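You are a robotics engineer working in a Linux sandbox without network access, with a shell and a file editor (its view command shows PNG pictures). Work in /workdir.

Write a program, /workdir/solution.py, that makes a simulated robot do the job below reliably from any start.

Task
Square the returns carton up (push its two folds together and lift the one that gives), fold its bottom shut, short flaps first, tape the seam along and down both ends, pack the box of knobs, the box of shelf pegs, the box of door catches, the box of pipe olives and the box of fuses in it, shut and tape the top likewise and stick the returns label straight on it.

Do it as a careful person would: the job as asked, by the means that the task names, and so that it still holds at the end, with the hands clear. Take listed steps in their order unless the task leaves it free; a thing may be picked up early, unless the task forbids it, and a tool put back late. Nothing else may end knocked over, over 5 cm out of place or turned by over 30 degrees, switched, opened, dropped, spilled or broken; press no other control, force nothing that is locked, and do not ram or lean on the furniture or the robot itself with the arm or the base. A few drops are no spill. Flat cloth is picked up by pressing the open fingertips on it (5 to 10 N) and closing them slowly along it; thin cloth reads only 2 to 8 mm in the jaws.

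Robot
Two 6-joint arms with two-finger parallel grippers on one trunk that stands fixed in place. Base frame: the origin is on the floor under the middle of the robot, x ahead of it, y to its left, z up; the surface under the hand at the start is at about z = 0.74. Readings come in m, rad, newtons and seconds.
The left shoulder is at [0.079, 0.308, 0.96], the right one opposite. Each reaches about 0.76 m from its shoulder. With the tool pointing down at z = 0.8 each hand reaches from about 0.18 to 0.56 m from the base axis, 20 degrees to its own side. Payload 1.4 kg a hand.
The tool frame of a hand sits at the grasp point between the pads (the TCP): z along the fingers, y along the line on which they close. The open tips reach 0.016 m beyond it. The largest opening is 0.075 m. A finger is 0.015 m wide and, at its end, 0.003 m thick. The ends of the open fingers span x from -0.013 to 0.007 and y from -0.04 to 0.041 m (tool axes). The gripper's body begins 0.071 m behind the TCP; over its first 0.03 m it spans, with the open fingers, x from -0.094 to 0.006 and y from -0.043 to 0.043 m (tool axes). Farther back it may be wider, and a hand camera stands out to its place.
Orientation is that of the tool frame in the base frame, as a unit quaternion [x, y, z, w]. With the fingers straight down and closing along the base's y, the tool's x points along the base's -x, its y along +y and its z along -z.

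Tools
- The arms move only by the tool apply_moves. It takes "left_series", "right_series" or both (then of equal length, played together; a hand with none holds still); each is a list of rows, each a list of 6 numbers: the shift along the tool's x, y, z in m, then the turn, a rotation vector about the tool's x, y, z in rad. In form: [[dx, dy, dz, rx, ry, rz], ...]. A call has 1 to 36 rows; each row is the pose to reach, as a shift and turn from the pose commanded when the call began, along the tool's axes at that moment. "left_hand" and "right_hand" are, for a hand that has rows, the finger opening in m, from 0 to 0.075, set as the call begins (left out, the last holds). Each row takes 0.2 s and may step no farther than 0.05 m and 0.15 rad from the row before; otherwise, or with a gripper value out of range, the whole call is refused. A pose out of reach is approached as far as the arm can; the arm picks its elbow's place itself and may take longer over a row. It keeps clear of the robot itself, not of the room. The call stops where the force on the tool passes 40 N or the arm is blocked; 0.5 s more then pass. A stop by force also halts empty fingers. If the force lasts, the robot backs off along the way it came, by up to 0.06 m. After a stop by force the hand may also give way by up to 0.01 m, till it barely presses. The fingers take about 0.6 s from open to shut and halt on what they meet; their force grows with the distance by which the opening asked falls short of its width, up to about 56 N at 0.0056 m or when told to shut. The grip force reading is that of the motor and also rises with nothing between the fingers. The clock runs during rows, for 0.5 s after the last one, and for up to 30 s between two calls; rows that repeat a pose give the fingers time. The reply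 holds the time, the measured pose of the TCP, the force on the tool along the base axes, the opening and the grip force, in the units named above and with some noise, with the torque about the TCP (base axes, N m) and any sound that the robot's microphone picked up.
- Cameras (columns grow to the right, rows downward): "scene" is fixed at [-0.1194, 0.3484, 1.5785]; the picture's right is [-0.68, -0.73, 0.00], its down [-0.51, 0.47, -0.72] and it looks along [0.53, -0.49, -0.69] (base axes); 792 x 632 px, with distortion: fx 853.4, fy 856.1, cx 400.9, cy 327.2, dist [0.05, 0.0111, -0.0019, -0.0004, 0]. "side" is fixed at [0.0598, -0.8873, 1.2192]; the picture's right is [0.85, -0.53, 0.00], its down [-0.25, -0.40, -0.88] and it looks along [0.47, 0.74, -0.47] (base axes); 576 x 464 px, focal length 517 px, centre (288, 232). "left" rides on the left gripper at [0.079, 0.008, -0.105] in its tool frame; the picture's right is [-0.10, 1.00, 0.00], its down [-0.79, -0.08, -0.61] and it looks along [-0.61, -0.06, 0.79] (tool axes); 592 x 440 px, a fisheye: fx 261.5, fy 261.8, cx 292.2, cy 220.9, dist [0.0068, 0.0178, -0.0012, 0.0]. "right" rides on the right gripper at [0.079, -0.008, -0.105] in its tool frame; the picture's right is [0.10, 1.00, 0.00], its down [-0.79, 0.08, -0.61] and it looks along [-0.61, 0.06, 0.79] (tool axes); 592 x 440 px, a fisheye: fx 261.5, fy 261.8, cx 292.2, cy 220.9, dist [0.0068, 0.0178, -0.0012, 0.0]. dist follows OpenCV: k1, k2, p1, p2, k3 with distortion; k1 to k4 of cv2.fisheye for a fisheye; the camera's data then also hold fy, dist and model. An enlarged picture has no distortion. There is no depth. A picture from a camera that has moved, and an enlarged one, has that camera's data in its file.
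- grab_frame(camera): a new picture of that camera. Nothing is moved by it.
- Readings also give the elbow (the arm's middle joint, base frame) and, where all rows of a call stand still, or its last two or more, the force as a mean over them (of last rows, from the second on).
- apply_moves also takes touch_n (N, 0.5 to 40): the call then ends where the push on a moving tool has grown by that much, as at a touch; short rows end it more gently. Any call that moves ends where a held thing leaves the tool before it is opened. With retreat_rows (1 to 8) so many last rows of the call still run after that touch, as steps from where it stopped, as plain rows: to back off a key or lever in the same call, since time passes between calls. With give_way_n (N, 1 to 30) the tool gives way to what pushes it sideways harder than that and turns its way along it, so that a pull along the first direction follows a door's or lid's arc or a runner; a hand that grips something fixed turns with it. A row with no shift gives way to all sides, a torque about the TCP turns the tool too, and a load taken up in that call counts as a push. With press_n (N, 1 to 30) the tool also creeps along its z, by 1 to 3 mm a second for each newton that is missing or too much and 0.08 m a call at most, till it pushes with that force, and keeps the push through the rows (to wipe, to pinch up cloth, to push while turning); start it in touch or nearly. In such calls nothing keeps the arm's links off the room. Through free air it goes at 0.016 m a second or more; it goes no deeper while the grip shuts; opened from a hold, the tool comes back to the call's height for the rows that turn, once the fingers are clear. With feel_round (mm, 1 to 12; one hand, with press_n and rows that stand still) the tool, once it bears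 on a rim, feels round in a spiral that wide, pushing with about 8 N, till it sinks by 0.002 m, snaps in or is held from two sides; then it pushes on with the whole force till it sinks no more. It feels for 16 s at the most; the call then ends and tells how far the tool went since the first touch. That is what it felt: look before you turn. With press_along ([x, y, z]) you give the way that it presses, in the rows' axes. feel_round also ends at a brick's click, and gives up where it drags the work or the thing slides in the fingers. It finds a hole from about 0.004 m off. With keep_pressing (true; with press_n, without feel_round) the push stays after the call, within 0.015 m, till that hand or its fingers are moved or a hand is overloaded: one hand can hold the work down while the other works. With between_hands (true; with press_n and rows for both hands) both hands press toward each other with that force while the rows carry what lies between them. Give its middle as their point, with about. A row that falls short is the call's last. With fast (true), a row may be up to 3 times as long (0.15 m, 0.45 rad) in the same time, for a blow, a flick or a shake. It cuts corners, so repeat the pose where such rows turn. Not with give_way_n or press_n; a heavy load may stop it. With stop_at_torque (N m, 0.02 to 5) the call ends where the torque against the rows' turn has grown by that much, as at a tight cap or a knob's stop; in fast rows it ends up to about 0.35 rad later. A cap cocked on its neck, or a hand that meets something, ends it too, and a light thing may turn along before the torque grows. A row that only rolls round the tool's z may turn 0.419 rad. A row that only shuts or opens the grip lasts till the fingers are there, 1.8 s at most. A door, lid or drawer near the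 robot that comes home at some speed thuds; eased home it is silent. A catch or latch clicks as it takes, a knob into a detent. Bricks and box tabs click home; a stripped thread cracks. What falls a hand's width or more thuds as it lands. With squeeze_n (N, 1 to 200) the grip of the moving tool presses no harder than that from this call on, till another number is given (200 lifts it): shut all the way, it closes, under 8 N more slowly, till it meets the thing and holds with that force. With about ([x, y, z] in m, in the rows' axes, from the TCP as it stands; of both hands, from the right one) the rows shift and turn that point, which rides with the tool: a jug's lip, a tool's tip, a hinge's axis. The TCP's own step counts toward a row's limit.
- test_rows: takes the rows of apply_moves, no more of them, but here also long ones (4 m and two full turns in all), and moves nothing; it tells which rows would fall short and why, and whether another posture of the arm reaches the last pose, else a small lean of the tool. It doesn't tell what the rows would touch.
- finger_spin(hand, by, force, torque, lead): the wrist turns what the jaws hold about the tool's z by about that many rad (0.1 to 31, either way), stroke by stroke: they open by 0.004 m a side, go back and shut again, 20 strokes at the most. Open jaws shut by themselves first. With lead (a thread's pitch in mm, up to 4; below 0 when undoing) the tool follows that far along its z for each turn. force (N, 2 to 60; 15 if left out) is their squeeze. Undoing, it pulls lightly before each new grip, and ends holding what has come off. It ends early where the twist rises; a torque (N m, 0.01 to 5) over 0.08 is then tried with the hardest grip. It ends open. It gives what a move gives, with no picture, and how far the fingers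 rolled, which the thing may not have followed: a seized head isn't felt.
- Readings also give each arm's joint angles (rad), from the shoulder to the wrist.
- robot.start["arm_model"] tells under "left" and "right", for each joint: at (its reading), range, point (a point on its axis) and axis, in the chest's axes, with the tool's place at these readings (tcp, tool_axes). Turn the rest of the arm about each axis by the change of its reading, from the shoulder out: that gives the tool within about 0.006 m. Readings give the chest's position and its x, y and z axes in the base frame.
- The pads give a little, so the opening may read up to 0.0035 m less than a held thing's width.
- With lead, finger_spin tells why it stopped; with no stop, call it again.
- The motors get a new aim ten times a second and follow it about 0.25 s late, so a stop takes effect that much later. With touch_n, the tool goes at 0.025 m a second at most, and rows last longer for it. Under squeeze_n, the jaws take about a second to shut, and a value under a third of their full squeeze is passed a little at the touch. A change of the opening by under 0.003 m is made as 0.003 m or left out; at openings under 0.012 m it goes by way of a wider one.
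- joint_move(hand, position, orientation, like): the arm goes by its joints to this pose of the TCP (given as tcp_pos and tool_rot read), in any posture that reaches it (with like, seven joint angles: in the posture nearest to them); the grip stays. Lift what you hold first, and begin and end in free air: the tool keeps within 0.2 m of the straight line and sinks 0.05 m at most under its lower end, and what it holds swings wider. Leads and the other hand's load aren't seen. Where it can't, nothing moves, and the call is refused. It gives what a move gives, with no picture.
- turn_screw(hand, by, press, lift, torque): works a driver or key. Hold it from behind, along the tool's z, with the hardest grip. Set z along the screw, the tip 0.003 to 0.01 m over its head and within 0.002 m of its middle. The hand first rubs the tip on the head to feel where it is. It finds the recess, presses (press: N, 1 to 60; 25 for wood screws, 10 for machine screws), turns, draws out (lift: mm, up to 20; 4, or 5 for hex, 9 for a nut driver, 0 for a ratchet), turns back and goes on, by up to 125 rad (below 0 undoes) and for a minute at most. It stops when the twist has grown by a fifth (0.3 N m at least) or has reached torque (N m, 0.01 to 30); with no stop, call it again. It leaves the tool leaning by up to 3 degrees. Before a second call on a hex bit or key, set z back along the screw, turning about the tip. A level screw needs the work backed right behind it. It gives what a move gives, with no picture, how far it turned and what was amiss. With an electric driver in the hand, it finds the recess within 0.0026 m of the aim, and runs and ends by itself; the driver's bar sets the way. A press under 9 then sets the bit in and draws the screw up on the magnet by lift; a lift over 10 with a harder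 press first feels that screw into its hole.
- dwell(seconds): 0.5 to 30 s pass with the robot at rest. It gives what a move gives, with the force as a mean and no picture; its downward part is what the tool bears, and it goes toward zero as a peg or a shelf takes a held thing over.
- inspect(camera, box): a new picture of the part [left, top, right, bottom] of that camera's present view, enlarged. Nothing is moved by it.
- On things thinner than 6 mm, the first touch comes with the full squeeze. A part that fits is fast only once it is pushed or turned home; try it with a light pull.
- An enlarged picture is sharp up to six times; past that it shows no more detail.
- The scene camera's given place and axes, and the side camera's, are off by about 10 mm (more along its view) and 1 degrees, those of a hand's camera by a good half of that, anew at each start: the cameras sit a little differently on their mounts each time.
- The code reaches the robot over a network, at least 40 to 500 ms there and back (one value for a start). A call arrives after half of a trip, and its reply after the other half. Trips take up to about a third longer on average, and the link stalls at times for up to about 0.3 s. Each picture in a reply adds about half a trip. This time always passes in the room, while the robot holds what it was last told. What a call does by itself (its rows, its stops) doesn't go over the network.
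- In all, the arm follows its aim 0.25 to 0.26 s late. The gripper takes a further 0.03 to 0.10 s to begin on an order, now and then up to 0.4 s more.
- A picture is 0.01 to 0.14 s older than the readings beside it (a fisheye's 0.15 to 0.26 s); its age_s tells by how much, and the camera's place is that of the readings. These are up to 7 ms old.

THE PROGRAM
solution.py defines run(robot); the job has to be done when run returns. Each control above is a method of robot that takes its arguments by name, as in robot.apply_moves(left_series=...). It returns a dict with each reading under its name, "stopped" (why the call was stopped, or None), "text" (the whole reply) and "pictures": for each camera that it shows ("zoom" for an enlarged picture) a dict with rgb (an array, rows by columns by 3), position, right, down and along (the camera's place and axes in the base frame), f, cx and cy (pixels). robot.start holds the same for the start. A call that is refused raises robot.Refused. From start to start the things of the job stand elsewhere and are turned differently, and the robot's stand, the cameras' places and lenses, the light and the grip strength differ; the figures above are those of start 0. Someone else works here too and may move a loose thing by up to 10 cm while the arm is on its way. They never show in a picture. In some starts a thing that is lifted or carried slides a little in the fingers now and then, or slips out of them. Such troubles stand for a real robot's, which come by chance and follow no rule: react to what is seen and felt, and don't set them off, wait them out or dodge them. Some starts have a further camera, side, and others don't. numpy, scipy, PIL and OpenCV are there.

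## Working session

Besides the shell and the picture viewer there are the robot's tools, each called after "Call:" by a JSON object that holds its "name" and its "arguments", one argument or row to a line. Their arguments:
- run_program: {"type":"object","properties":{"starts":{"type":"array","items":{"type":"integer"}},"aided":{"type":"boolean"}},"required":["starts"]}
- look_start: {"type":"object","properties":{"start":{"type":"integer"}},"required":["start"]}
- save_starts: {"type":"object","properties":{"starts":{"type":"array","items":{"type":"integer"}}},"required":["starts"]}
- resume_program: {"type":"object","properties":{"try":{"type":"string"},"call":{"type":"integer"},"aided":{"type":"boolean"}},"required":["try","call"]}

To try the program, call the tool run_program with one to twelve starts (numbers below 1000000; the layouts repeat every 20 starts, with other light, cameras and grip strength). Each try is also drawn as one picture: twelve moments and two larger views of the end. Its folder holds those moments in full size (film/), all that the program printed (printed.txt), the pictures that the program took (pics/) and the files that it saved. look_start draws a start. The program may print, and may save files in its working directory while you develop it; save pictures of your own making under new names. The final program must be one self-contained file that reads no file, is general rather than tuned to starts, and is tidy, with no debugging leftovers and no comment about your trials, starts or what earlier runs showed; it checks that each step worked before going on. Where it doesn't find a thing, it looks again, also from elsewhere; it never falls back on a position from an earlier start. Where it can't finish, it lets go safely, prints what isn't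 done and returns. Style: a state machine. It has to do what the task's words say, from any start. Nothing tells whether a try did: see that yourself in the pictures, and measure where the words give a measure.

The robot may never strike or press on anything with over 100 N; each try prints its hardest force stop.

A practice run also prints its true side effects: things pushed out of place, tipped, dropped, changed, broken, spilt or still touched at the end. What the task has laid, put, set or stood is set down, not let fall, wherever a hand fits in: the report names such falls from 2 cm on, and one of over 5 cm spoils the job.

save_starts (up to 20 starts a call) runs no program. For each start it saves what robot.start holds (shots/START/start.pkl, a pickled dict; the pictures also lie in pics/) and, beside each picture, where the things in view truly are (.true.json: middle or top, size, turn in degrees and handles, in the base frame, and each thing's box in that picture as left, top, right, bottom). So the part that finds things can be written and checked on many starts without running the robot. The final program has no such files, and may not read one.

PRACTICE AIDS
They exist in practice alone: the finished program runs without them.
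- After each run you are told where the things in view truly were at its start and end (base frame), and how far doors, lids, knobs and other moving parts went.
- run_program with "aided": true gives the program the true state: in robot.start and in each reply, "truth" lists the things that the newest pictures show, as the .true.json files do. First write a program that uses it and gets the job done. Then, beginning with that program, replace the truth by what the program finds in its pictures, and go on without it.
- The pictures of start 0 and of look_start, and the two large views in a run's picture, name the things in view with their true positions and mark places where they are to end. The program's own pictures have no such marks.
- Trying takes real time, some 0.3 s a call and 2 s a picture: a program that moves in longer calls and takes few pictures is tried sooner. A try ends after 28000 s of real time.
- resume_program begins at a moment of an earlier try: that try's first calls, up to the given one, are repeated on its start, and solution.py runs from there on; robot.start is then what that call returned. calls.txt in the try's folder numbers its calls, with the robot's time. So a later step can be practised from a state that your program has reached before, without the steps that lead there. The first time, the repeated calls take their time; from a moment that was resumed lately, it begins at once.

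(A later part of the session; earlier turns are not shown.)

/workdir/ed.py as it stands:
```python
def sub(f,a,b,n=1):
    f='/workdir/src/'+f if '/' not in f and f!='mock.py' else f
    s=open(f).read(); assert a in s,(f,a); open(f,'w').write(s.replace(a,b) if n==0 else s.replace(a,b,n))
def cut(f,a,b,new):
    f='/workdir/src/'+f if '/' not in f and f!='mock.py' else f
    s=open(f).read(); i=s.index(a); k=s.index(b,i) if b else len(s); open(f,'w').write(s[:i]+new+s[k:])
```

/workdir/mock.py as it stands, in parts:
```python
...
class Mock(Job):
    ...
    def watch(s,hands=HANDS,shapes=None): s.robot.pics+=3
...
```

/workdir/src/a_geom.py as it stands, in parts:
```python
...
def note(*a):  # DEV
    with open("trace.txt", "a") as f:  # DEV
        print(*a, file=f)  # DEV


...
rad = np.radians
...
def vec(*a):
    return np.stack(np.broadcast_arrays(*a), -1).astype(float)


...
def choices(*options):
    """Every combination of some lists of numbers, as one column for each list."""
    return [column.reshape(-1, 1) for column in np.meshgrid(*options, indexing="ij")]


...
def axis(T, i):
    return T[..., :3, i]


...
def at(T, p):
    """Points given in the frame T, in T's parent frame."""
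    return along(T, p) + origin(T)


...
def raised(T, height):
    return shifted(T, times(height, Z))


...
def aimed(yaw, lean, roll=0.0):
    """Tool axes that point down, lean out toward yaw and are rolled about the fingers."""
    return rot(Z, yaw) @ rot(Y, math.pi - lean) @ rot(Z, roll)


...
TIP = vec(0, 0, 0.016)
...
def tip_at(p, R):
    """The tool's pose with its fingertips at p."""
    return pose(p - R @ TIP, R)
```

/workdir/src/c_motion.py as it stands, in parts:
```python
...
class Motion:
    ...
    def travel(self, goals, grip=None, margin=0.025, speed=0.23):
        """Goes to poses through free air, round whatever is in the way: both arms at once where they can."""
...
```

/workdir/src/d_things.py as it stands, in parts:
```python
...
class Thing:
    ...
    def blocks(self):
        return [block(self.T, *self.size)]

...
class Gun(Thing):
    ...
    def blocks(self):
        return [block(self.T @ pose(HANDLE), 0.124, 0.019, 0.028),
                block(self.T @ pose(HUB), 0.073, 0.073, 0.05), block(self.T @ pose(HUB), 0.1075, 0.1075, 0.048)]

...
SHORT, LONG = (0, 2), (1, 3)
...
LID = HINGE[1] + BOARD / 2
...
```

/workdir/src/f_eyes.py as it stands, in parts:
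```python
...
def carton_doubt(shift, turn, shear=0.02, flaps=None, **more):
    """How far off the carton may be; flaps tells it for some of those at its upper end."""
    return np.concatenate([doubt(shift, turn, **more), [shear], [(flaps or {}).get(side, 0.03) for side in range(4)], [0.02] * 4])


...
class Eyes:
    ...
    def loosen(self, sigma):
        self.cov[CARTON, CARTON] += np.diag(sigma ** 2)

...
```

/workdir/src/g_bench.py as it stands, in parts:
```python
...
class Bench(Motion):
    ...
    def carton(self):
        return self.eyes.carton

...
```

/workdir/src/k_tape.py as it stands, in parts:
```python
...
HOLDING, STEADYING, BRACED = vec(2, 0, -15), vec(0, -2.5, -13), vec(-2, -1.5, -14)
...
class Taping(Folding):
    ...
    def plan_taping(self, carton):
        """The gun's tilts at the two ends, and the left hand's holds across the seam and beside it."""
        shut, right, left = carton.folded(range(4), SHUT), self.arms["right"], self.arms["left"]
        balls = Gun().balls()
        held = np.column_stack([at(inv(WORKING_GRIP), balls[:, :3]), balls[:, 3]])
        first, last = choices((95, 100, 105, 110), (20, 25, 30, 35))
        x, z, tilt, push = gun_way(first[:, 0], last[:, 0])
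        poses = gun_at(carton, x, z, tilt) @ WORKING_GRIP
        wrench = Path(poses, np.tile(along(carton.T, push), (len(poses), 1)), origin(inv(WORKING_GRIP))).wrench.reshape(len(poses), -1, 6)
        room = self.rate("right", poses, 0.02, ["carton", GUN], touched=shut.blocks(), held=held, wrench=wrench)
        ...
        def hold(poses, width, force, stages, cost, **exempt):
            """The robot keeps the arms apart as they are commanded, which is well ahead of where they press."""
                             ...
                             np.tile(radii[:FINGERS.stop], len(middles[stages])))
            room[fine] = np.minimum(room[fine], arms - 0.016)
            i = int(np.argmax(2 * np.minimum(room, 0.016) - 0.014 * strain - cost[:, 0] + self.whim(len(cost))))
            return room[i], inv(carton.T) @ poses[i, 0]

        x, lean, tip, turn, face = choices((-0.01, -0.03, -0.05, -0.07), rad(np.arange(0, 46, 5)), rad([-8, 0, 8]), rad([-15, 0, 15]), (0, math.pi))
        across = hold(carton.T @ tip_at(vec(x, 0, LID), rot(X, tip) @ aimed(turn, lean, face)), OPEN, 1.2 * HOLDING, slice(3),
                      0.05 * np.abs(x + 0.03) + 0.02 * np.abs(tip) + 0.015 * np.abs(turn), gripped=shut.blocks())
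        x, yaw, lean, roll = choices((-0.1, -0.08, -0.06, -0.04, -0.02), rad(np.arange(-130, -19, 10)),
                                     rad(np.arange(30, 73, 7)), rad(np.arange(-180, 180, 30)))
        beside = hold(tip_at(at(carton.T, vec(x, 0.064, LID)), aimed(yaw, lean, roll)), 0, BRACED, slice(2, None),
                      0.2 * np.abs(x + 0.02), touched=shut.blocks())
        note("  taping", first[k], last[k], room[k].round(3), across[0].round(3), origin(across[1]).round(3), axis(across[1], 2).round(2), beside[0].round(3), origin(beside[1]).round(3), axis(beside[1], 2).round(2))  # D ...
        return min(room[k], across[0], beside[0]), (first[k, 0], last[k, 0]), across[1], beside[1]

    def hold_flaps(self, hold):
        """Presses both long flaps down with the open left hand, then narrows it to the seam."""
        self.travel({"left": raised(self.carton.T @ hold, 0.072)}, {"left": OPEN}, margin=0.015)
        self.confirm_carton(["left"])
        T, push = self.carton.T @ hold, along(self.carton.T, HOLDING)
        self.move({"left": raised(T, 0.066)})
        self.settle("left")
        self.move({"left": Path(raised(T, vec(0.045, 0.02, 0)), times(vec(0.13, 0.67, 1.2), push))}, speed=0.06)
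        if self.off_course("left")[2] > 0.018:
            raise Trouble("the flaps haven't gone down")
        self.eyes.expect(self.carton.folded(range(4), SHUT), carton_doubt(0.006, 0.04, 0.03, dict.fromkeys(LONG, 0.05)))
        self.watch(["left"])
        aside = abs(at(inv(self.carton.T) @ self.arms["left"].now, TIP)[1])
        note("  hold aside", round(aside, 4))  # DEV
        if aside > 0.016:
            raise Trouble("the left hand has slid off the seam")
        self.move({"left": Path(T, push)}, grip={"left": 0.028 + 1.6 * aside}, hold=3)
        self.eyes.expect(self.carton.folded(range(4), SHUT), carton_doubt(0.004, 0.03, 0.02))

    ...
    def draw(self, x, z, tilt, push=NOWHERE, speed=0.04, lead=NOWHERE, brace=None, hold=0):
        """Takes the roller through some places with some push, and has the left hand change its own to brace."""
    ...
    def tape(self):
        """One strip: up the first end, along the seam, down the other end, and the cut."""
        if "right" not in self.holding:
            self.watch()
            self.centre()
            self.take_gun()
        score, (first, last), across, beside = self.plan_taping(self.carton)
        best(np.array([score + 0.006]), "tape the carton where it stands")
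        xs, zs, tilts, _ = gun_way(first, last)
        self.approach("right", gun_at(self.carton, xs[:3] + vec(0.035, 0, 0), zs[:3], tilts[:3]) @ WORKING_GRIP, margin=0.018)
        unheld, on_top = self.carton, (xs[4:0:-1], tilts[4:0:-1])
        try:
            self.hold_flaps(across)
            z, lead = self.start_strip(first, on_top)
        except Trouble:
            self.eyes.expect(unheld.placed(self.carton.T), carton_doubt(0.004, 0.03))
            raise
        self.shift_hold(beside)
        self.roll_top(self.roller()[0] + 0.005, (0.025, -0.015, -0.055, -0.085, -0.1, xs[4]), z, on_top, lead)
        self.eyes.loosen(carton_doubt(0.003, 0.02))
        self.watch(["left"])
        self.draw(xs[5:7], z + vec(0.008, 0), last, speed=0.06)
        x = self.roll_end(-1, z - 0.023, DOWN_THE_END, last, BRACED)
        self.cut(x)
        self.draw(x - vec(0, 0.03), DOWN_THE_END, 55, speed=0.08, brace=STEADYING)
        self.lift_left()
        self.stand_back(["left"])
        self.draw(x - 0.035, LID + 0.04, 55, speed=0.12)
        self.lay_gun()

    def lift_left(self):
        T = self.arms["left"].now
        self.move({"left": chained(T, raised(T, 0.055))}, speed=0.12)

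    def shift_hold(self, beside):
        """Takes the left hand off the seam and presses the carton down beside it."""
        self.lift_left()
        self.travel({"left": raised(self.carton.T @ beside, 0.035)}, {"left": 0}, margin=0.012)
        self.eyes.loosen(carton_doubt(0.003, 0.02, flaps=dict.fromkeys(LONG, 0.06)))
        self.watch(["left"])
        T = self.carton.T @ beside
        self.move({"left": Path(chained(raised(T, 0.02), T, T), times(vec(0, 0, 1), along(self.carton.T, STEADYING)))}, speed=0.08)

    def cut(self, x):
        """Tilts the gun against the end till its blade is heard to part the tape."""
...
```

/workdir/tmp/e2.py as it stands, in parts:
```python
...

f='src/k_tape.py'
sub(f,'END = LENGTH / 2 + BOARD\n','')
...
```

```bash
cd /workdir && cat > tmp/e1.py <<'EOF'
from ed import *
f="src/k_tape.py"
sub(f,'''        """The gun's tilts at the two ends, and the left hand's holds across the seam and beside it."""''',
'''        """The gun's tilts at the two ends, and the left hand's holds: across the seam, beside it, and behind the gun.
        The last has to be near the middle, or the gun would spin the carton round it."""''')
cut(f,'''        x, yaw, lean, roll = choices((-0.1, -0.08''','''    def hold_flaps''','''        x, yaw, lean, roll = choices((-0.1, -0.08, -0.06, -0.04, -0.02), rad(np.arange(-130, -19, 10)),
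                                     rad(np.arange(30, 73, 7)), rad(np.arange(-180, 180, 30)))
        beside = hold(tip_at(at(carton.T, vec(x, 0.064, LID)), aimed(yaw, lean, roll)), 0, STEADYING, slice(2, 7),
                      0.1 * np.abs(x + 0.04), touched=shut.blocks())
        x, y, yaw, lean, roll = choices((-0.07, -0.05, -0.03), (0.012, 0.03, 0.048), rad(np.arange(-140, -59, 10)),
                                        rad(np.arange(35, 71, 7)), rad(np.arange(-180, 180, 30)))
        behind = hold(tip_at(at(carton.T, vec(x, y, LID)), aimed(yaw, lean, roll)), 0, BRACED, slice(6, None),
                      0.15 * np.abs(x + 0.03) + 0.4 * y, touched=shut.blocks())
        rooms, holds = zip(across, beside, behind)
        note("  taping", first[k], last[k], room[k].round(3), *(f"| {r:.3f} {at(T, TIP)[:2].round(3)} {axis(T, 2).round(2)}" for r, T in zip(rooms, holds)))  # DEV
        return min(room[k], *rooms), (first[k, 0], last[k, 0]), holds

''')
sub(f,"score, (first, last), across, beside = self.plan_taping(self.carton)","score, (first, last), (across, beside, behind) = self.plan_taping(self.carton)")
sub(f,'''        self.eyes.loosen(carton_doubt(0.003, 0.02))
        self.watch(["left"])
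        self.draw(xs[5:7], z + vec(0.008, 0), last, speed=0.06)
''','''        self.draw(xs[5:7], z + vec(0.008, 0), last, speed=0.06)
        self.shift_hold(behind)
''')
sub(f,'''    def shift_hold(self, beside):
        """Takes the left hand off the seam and presses the carton down beside it."""
        self.lift_left()
        self.travel({"left": raised(self.carton.T @ beside, 0.035)}, {"left": 0}, margin=0.012)
        self.eyes.loosen(carton_doubt(0.003, 0.02, flaps=dict.fromkeys(LONG, 0.06)))
        self.watch(["left"])
        T = self.carton.T @ beside
''','''    def shift_hold(self, hold):
        """Takes the left hand off the carton and presses it down elsewhere with a fingertip."""
        self.lift_left()
        self.travel({"left": raised(self.carton.T @ hold, 0.035)}, {"left": 0}, margin=0.012)
        self.eyes.loosen(carton_doubt(0.004, 0.04, flaps=dict.fromkeys(LONG, 0.06)))
        self.watch(["left"])
        T = self.carton.T @ hold
''')
EOF
./py tmp/e1.py; grep -n "plan_taping" src/*.py mock.py; cat allmock.sh; cat mock.py | head -150
```

```text
src/k_tape.py:105:    def plan_taping(self, carton):
src/k_tape.py:260:        score, (first, last), (across, beside, behind) = self.plan_taping(self.carton)
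#!/bin/bash
cd /workdir; export OMP_NUM_THREADS=1 OPENBLAS_NUM_THREADS=1
(python3 mock.py $(seq 0 9) > tmp/s_a.txt 2>&1 & python3 mock.py $(seq 10 19) > tmp/s_b.txt 2>&1; wait); cat tmp/s_a.txt tmp/s_b.txt | grep -v "^Not done" | cut -c1-200
"""Planning dry run with fake vision: python3 mock.py START... (uses src/)"""
import sys,os,glob,time,traceback
sys.path.insert(0,'/workdir')
import devlib as D
exec(''.join(open(f).read() for f in sorted(glob.glob('/workdir/src/*.py'))))
LEFT=[.33,.23,.31,.33,.28,.32,.27,.39,.29,.37,.32,.42,.22,.37,.28,.32,.32,.40,.33,.32]
class Refused(Exception): pass
class Robot:
    Refused=Refused
    def __init__(s,i): s.start=D.start(i);s._n=1;s.t=0;s.pics=0
    def dwell(s,seconds): s.t+=seconds
    def apply_moves(s,**k):
        n=max(len(k.get(h+'_series',[])) for h in HANDS);assert 0<n<=36;s._n+=1;s.t+=0.2*n+0.8
        for h in HANDS:
            if h+'_hand' in k:
                w=k[h+'_hand'];assert 0<=w<=0.075;s.job.arms[h].width=w if w>0 else s.job.between
        return {'stopped':None,'time_s':s.t}
class Mock(Job):
    between=0.0004
    def read(s,r):
        s.reply=r
        for a in s.arms.values():
            a.readings=(a.meant+a.linkage.give*a.sent)/(1+a.linkage.give)
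            spare=np.minimum(a.meant-JOINT_LOW,JOINT_HIGH-a.meant).min()
            if spare<0.0: note('!!! limit',a.hand,a.meant.round(2))
        s.heard+=['snap','rip']
        return r
    def move(s,paths,*a,**k):
        for h,p in paths.items():
            P=p.poses if isinstance(p,Path) else np.reshape(p,(-1,4,4));m=s.arms[h].linkage.inverse(P)[1].min()
            if m<0.0: note('!!! REACH',h,round(m,2),traceback.extract_stack()[-2].name,traceback.extract_stack()[-2].lineno)
        return Job.move(s,paths,*a,**k)
    def trace(s,*a): pass
    def show(s,*a): pass
    def checkpoint(s):
        note(f'=== {s.state.name} t={s.robot.t:.0f} calls {s.robot._n} pics {s.robot.pics} cpu {time.time()-s.t0:.0f}');return s.state.name in STOP
    def survey(s):
        T=D.truth(s.i);c=T['returns carton'];R=rot(Z,rad(c['yaw']))@rot(X,SHUT)
        s.eyes.expect(Carton(pose(vec(*c['centre'][:2],0.7436)+R@heading(FLAT)*0.085,R),FLAT),np.zeros(15))
        g=GUNS[s.i];front=g['table'][0][0];left=LEFT[s.i]
        s.table=(front,0.9),(left-1.18,left)
        s.room['card']=g['card'] or [block(lying(front+0.45,-0.38,TABLE,0)@pose(R=rot(Y,rad(12)))@pose((0.1,0,0.16)),0.2,0.46,0.36)]
        for n in BOXES:
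            t=T['box of '+n];s.enter(n,Box(n).placed(lying(*t['centre'],rad(t['yaw']))))
        t=T['returns label'];s.enter(LABEL,Label().placed(lying(*t['centre'],rad(t['yaw']+90))))
        s.enter(GUN,Gun().placed(g['gun']));s.robot.t+=45;s.robot.pics+=18
        rng=np.random.default_rng(s.i+int(os.environ.get('SEED',0))*100)
        for h in HANDS:
            C=arm_covariance(h)
            if 'SEED' in os.environ: E=pickle.load(open('/workdir/tmp/errors.pkl','rb'));s.eyes.errors[SPAN[h]]=rng.multivariate_normal(E.mean(0),1.7*np.cov(E.T));note('errors',h,(s.eyes.errors[SPAN[h]][[0,8,9,10]]*(1000,57,57,57)).round(1))
            else: s.eyes.errors[SPAN[h]]+=C[0]/C[0,0]*float(os.environ.get('SHIFT',0))
        s.eyes.correct_arms()
    def watch(s,hands=HANDS,shapes=None): s.robot.pics+=3
    def confirm(s,n,h): s.robot.pics+=3;return True
    def grasp(s,hand,name,grip,*a):
        s.between=np.abs(axis(grip,1))@(2*s.things[name].bounds()[0][1]);Job.grasp(s,hand,name,grip,*a);s.between=0.0004
    def pinch(s,h): s.between=0.003;Job.pinch(s,h);s.between=0.0004
    def check_packed(s,n): s.look_inside.__func__ and s.face('right',corners(s.things[n].placed(s.carton.T@s.packed[n]).blocks())[1::2],Z,0.97);s.robot.pics+=1
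    def hanging(s): pass
    def gauge_gun(s): s.robot.pics+=3
    def check_tape(s):
        for h,p,n in(('right',vec(0,0,LID),Z),('right',vec(END,0,0.03),X),('left',vec(-END,0,0.03),-X)): s.face(h,at(s.carton.T,p)[None],along(s.carton.T,n),0.7)
        return True
    def check_label(s,side): pass
    def gauge_label(s):
        s.face("right", at(s.label_place(s.label_plan[1]), vec((-0.03, 0.01, 0.05), 0, 0.06)), Z, 0.92);s.arms['left'].let_go()
        e=origin(s.arms['right'].goal@HAND_CAMERA)-origin(s.label_place(s.label_plan[1]));note('  label eye',norm(e).round(2),unit(e)[2].round(2));return pose()
    def recover(s):
        tb=traceback.extract_tb(sys.exc_info()[2]);print(' > '.join(f.name for f in tb[1:]));pickle.dump(plain(s),open('fail.pkl','wb'))
        s.tries[s.state]=99
GUNS=pickle.load(open('/workdir/tmp/guns.pkl','rb'))
TRIES=4
def main():
    global STOP
    STOP=os.environ.get('STOP','').split()
    for i in map(int,sys.argv[1:]):
        os.makedirs(f'/workdir/tmp/mock/{i}',exist_ok=True);os.chdir(f'/workdir/tmp/mock/{i}');os.system('rm -f trace.txt')
        r=Robot(i);j=Mock(r);r.job=j;j.i=i;j.t0=time.time();print(i,end=' ')
        try: j.run()
        except Exception: print(traceback.format_exc()[-600:])
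        import resource;print('   mem',resource.getrusage(0).ru_maxrss//1000) if i%10==9 else 0;sys.stdout.flush()

def plot(j,extra=(),S=520):
    im=np.full((int(.75*S),int(1.0*S),3),255,np.uint8)
    def px(P): return np.stack([(0.45-P[...,1])*S,(0.85-P[...,0])*S],-1).round().astype(np.int32)
    def poly(b,c,fill=False):
        h=cv2.convexHull(px(corners([b])))
        cv2.fillConvexPoly(im,h,c) if fill else cv2.polylines(im,[h],True,c,1,cv2.LINE_AA)
    (f,_),(r,l)=j.table;poly(block(pose(((f+.9)/2,(r+l)/2,0)),.9-f,l-r,1),(225,240,250),True)
    for h in HANDS: cv2.circle(im,tuple(px(SHOULDER[h]).tolist()),int(.48*S),(170,170,170),1)
    col={'knobs':(160,0,130),'shelf pegs':(0,150,0),'door catches':(0,120,255),'pipe olives':(220,80,0),'fuses':(0,200,220)}
    for n,B in j.room.items():
        if n in FIXTURES: continue
        for b in B: poly(b,col.get(n,(80,80,80)),n in col)
    for b,c in extra: poly(b,c)
    cv2.putText(im,str(j.i),(5,20),0,.7,(0,0,0),2);return im
if __name__=='__main__': main()
```

```bash
cd /workdir && cat src/c_motion.py
```

```text
# ----------------------------------------------------------------------------
# Moving the arms.
# ----------------------------------------------------------------------------
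ROW_TIME, ROW_SHIFT, ROW_TURN, ROWS = 0.2, 0.049, 0.148, 36
SIDE = {"left": 1, "right": -1}
PARKED = {hand: pose((0.27, 0.5 * side, 1.0), aimed(0.75 * side, 0.35)) for hand, side in SIDE.items()}


class Slipped(Trouble):
    """A held thing has left the fingers."""


class Path:
    """Poses for a tool, and how it is to push in each: with a force at a point of the tool, and a twist."""

    def __init__(self, poses, force=NOWHERE, point=TIP, twist=NOWHERE):
        self.poses = np.reshape(poses, (-1, 4, 4))
        force = np.broadcast_to(force, (len(self.poses), 3))
        self.wrench = np.hstack([force, twist + np.cross(along(self.poses, point), force)])


class Arm:
    """One arm: where it is, where it is meant to be, and what it holds."""

    def __init__(self, hand, reply):
        self.hand = hand
        self.linkage = AS_READ[hand]
        self.read(reply)
        self.rest()
        self.let_go()

    def read(self, reply):
        R = Rotation.from_quat(reply[self.hand + "_tool_rot"]).as_matrix()
        self.reported = pose(reply[self.hand + "_tcp_pos"], R)
        self.readings = AS_READ[self.hand].inverse(self.reported)[0]
        self.angles = reply[self.hand + "_joint angles"]
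        self.width = reply[self.hand + "_gripper_width"]

    def rest(self):
        """Takes the present posture for the one that is commanded."""
        self.meant = self.sent = self.readings
        self.wrench, self.trend, self.trim = np.zeros((3, 6))

    def take(self, weight, middle, balls=NO_BALLS):
        self.weight, self.middle, self.held = weight, middle, balls

    def let_go(self):
        self.take(0.0, NOWHERE)

    @property
    def joints(self):
        """The readings, less what the joints give under the present load."""
        return self.readings - self.linkage.give * (self.sent - self.readings)

    @property
    def now(self):
        return self.linkage.forward(self.joints)

    @property
    def goal(self):
        return self.linkage.forward(self.meant)

    def balls(self, Q=None, width=None):
        return self.linkage.balls(self.joints if Q is None else Q, self.width if width is None else width, self.held)

    def bearing(self, poses, wrench):
        """The postures for some poses, and those to command so that the soft joints hold them under load."""
        Q = self.linkage.inverse(poses)[0]
        load = np.concatenate(np.broadcast_arrays(Z, np.cross(along(poses, self.middle), Z)), -1) * self.weight
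        return Q, Q + self.linkage.torques(Q, wrench + load) * (1 + self.linkage.give) / STIFFNESS

    def strain(self, poses, loaded):
        """How far commanded postures lie ahead of their poses, as a share of what an arm bears for long."""
        distance, angle = gap(self.linkage.forward(loaded), poses)
        return np.maximum(distance / 0.12, angle / 0.42)

    def commands(self, poses, wrench, brief=False):
        """The postures to command for a row of poses, each joint led by as much as friction holds it back."""
        (Q, loaded), trends = self.bearing(poses, wrench), []
        if not brief:
            loaded = Q + times(1 / np.maximum(self.strain(poses, loaded), 1), loaded - Q)
        for step in np.diff(np.vstack([self.meant, Q]), axis=0):
            self.trend = np.clip(self.trend + step / 0.006, -1, 1)
            trends.append(self.trend)
        self.meant, self.wrench = Q[-1], wrench[-1]
        return np.clip(loaded + FRICTION_LAG * trends + self.trim, JOINT_LOW, JOINT_HIGH)


class Motion:
    """Plans free ways for the two arms, and turns poses in the base frame into rows."""

    def __init__(self, robot):
        self.robot = robot
        self.arms = {hand: Arm(hand, robot.start) for hand in HANDS}
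        self.room = dict(FIXTURES)
        self.heard = []

    def read(self, reply):
        for arm in self.arms.values():
            arm.read(reply)
        self.heard += [sound.strip() for sound in str(reply.get("heard") or "").split(",") if sound]
        self.reply = reply  # DEV
        return reply

    def blocks(self, but=()):
        return [b for name, blocks in self.room.items() if name not in but for b in blocks]

    def rate(self, hand, poses, width=0.0, but=(), solid=(), held=NO_BALLS, wrench=None, **exempt):
        """How well an arm can take each row of poses: about its least gap, in m, or below zero."""
        arm = self.arms[hand]
        Q, spare = arm.linkage.inverse(poses)
        if wrench is not None:
            loaded = arm.bearing(poses, wrench)[1]
            spare = np.minimum(spare, 0.05 + np.minimum(loaded - JOINT_LOW, JOINT_HIGH - loaded).min(-1))
        spare = np.atleast_1d(spare.min(-1))
        score, reached = spare - 1, spare > 0.04
        if reached.any():
            balls = arm.linkage.balls(Q.reshape(-1, *Q.shape[-2:])[reached], width, held)
            gaps = gaps_of(balls, [*self.blocks(but), *solid], **exempt)
            score[reached] = np.minimum(gaps.min(-1), 0.08 * spare[reached])
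        return score

    def move(self, paths, speed=0.1, turn=0.7, grip=None, hold=0, brief=False, **options):
        """Takes each hand of paths through its poses, all in step, and sets the grips that are named."""
        paths = {hand: path if isinstance(path, Path) else Path(path) for hand, path in paths.items()}
        count = max([len(path.poses) for path in paths.values()] + [1])
        ways, lengths = {}, np.zeros(count)
        for hand in {*paths, *(grip or ())}:
            arm = self.arms[hand]
            poses, wrench = arm.goal[None], arm.wrench[None]
            if hand in paths:
                poses, wrench = np.concatenate([poses, paths[hand].poses]), np.vstack([wrench, paths[hand].wrench])
            index = np.minimum(np.arange(count + 1), len(poses) - 1)
            ways[hand] = poses[index], wrench[index]
            told = arm.linkage.forward(arm.bearing(*ways[hand])[1])
            distance, angle = gap(told[:-1], told[1:])
            lengths = np.max([lengths, distance / (speed * ROW_TIME), angle / (turn * ROW_TIME)], 0)
        marks = np.concatenate([[0], np.cumsum(lengths + 1e-6)])
        stops = [0] + [marks[i + 1] for i in range(count) if i == count - 1 or lengths[i:i + 2].max() > 1]
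        rows = np.concatenate([np.linspace(a, b, math.ceil(b - a) + 1)[1:] for a, b in zip(stops, stops[1:])])
        place = np.interp(np.pad(rows, (0, hold), "edge"), marks, np.arange(count + 1))
        i = np.minimum(place.astype(int), count - 1)
        s = place - i
        self.send({hand: self.arms[hand].commands(between(poses[i], poses[i + 1], s),
                                                  wrench[i] + times(s, wrench[i + 1] - wrench[i]), brief)
                   for hand, (poses, wrench) in ways.items()}, grip, **options)

    def send(self, postures, grip=None, **options):
        """Plays rows of postures, with more of them between those that lie too far apart."""
        postures = {hand: np.vstack([self.arms[hand].sent, Q]) for hand, Q in postures.items()}
        while True:
            poses = {hand: AS_READ[hand].forward(Q) for hand, Q in postures.items()}
            steps = [np.maximum(*np.divide(gap(T[:-1], T[1:]), [[ROW_SHIFT], [ROW_TURN]])) for T in poses.values()]
            long = np.flatnonzero(np.max(steps, 0) > 1)
            if not len(long):
                break
            postures = {hand: np.insert(Q, long + 1, (Q[long] + Q[long + 1]) / 2, 0) for hand, Q in postures.items()}
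        call = {hand + "_hand": float(np.clip(width, 0, OPEN)) for hand, width in (grip or {}).items()}
        first = 0
        while first < len(steps[0]):
            rows = {hand: inv(T[first]) @ T[first + 1:first + 1 + ROWS] for hand, T in poses.items()}
            wide = np.max([gap(S, pose())[1] for S in rows.values()], 0) > 2.6
            n = int(np.argmax(wide)) if wide.any() else len(wide)
            for hand, S in rows.items():
                call[hand + "_series"] = np.hstack([origin(S), rotvec(S[:, :3, :3])])[:n].round(6).tolist()
            reply = self.read(self.robot.apply_moves(**call, **options))
            first, call = first + n, {}
            for hand, Q in postures.items():
                self.arms[hand].sent = Q[first]
            self.trace(postures, first == len(steps[0]))  # DEV
            self.check(reply, postures)

    def check(self, reply, hands):
        """Raises Trouble if a call was cut short, with the commanded poses known again."""
        short = [key for key in reply if key.startswith(("left hand", "right hand"))]
        if not reply["stopped"] and not short:
            return
        for hand in sorted(HANDS, key=lambda hand: hand in hands):
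            self.anchor(self.arms[hand])
        why = reply["stopped"] or short[0]
        raise (Slipped if "left the tool" in why else Trouble)(why.split(";")[0])

    def anchor(self, arm):
        """Commands an arm to stay where it is."""
        arm.rest()
        turn = Rotation.from_matrix(arm.reported[:3, :3]).as_quat()
        try:
            self.read(self.robot.joint_move(hand=arm.hand, position=origin(arm.reported).tolist(),
                                            orientation=turn.tolist(), like=arm.angles))
        except self.robot.Refused:
            arm.rest()

    def grip(self, widths, hold=2, **options):
        self.move({}, grip=widths, hold=hold, **options)

    def off_course(self, hand):
        arm = self.arms[hand]
        return origin(arm.now) - origin(arm.goal)

    def settle(self, *hands, within=0.002):
        """Takes up what the joints' friction has left of the way to the poses that are meant.
        A hand that is farther off has met something, and is left as it is."""
        for most in (0.014, 0.022, 0.022):
            postures = {}
            for arm in map(self.arms.get, hands):
                distance, angle = gap(arm.now, arm.goal)
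                if within < max(distance, 0.1 * angle) < most:
                    left = np.clip(arm.meant - arm.joints, -0.06, 0.06)
                    trend = np.where(np.abs(left) > 0.002, np.sign(left), arm.trend)
                    arm.trim = arm.trim + np.where(trend * arm.trend > 0, left, 0)
                    arm.trend = trend
                    postures[arm.hand] = arm.commands(arm.goal[None], arm.wrench[None]).repeat(2, 0)
            if not postures:
                return
            self.send(postures)
            hands, within = list(postures), 1.4 * within

    def way(self, hand, T, width, other, margin):
        """Postures along a free way to a pose, with the other arm in the posture given, if any; or None."""
        arm, solid = self.arms[hand], self.blocks()
        partner = None if other is None else self.arms[OTHER[hand]].balls(other)
        goal = np.clip(arm.linkage.inverse(T)[0], JOINT_LOW, JOINT_HIGH)
        if gaps_of(arm.balls(goal, width), [], other=partner) < 0.002:
            return None

        def gaps(Q):
            out = dot(arm.linkage.chain(Q)[0][..., 4, :] - SHOULDER[hand], heading(Q[..., 0]))
            return np.minimum(out - 0.03, gaps_of(arm.balls(Q, width), solid, other=partner))

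        return route(arm.meant, goal, gaps, margin)

    def ways(self, goals, widths, margin):
        """A free way for each hand, if they go one after the other; or None."""
        orders = [list(goals), list(goals)[::-1]][:len(goals)]
        for order, margin in [(order, m) for m in (margin, margin / 2, margin / 5) for order in orders]:
            ways, other = {}, self.arms[OTHER[order[0]]].joints
            for hand in order:
                ways[hand] = self.way(hand, goals[hand], widths[hand], other, margin)
                if ways[hand] is None:
                    break
                other = ways[hand][-1]
            else:
                return ways
        for hand in goals: note("  no way", hand, origin(self.arms[hand].now).round(2), origin(goals[hand]).round(2), "other", origin(self.arms[OTHER[hand]].now).round(2), [(n, round(float(gaps_of(self.arms[hand].balls(Q, widths[hand]), b)), 3)) for Q in (self.arms[hand].meant, self.arms[hand].linkage.inverse(goals[hand])[0]) for n, b in self.room.items() if gaps_of(self.arms[hand].balls(Q, widths[hand]), b) < 0.01], [round(float(gaps_of(self.arms[hand].balls(Q, widths[hand]), [], other=self.arms[OTHER[hand]].balls())), 3) for Q in (self.arms[hand].meant, self.arms[hand].linkage.inverse(goals[hand])[0])])  # DEV
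        return None

    def travel(self, goals, grip=None, margin=0.025, speed=0.23):
        """Goes to poses through free air, round whatever is in the way: both arms at once where they can."""
        grip = grip or {}
        widths = {hand: max(self.arms[hand].width, grip.get(hand, 0)) for hand in goals}
        ways = self.ways(goals, widths, margin)
        if ways is None and len(goals) == 2 and goals is not PARKED:
            self.travel(PARKED)
            ways = self.ways(goals, widths, margin)
        if ways is None:
            raise Trouble("an arm finds no free way")
        turns = [{hand: Q} for hand, Q in ways.items()]
        if len(ways) == 2:
            count = max(map(len, ways.values()))
            both = {hand: ndimage.zoom(Q, (count / len(Q), 1), order=1, mode="nearest") for hand, Q in ways.items()}
            left, right = (self.arms[hand].balls(both[hand], widths[hand]) for hand in HANDS)
            if off_balls(*left, *right).min() > margin:
                turns = [both]
        for postures in turns:
            for hand in postures:
                self.arms[hand].trim = np.zeros(6)
            self.move({hand: self.arms[hand].linkage.forward(Q) for hand, Q in postures.items()}, speed, 0.68,
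                      {hand: grip[hand] for hand in postures if hand in grip}, hold=1)

    def calls(self):  # DEV
        return getattr(self.robot, "_n", 1) - 1 + getattr(self, "base", 0)  # DEV

    def trace(self, hands, last):  # DEV
        reply = self.reply  # DEV
        s = f"[{self.calls()}] t={reply['time_s']:.1f}"  # DEV
        for h in sorted(hands):  # DEV
            arm = self.arms[h]  # DEV
            e = (origin(arm.now) - origin(arm.goal)) * 1000 * last  # DEV
            a = deg(gap(arm.now, arm.goal)[1]) * last  # DEV
            s += f" {h[0]} p={(origin(arm.now) * 1000).round().astype(int).tolist()} e={e.round().astype(int).tolist()} a={a:.0f} F={np.round(reply[h + '_force']).astype(int).tolist()} w={arm.width * 1000:.0f}{'/%.0f' % reply[h + '_gripper_force'] if reply[h + '_gripper_force'] > 3 and arm.width > 0.0009 else ''}".replace(", ", ",")  # DEV
        s += "".join(f" | {k}: {v}" for k, v in reply.items() if v and not k.startswith(("left_", "right_", "chest", "text", "time_s", "pictures", "truth", "arm_model", "stops so", "stopped in")) and "joints allow" not in k)  # DEV
        note("   ", s[:300])  # DEV
```

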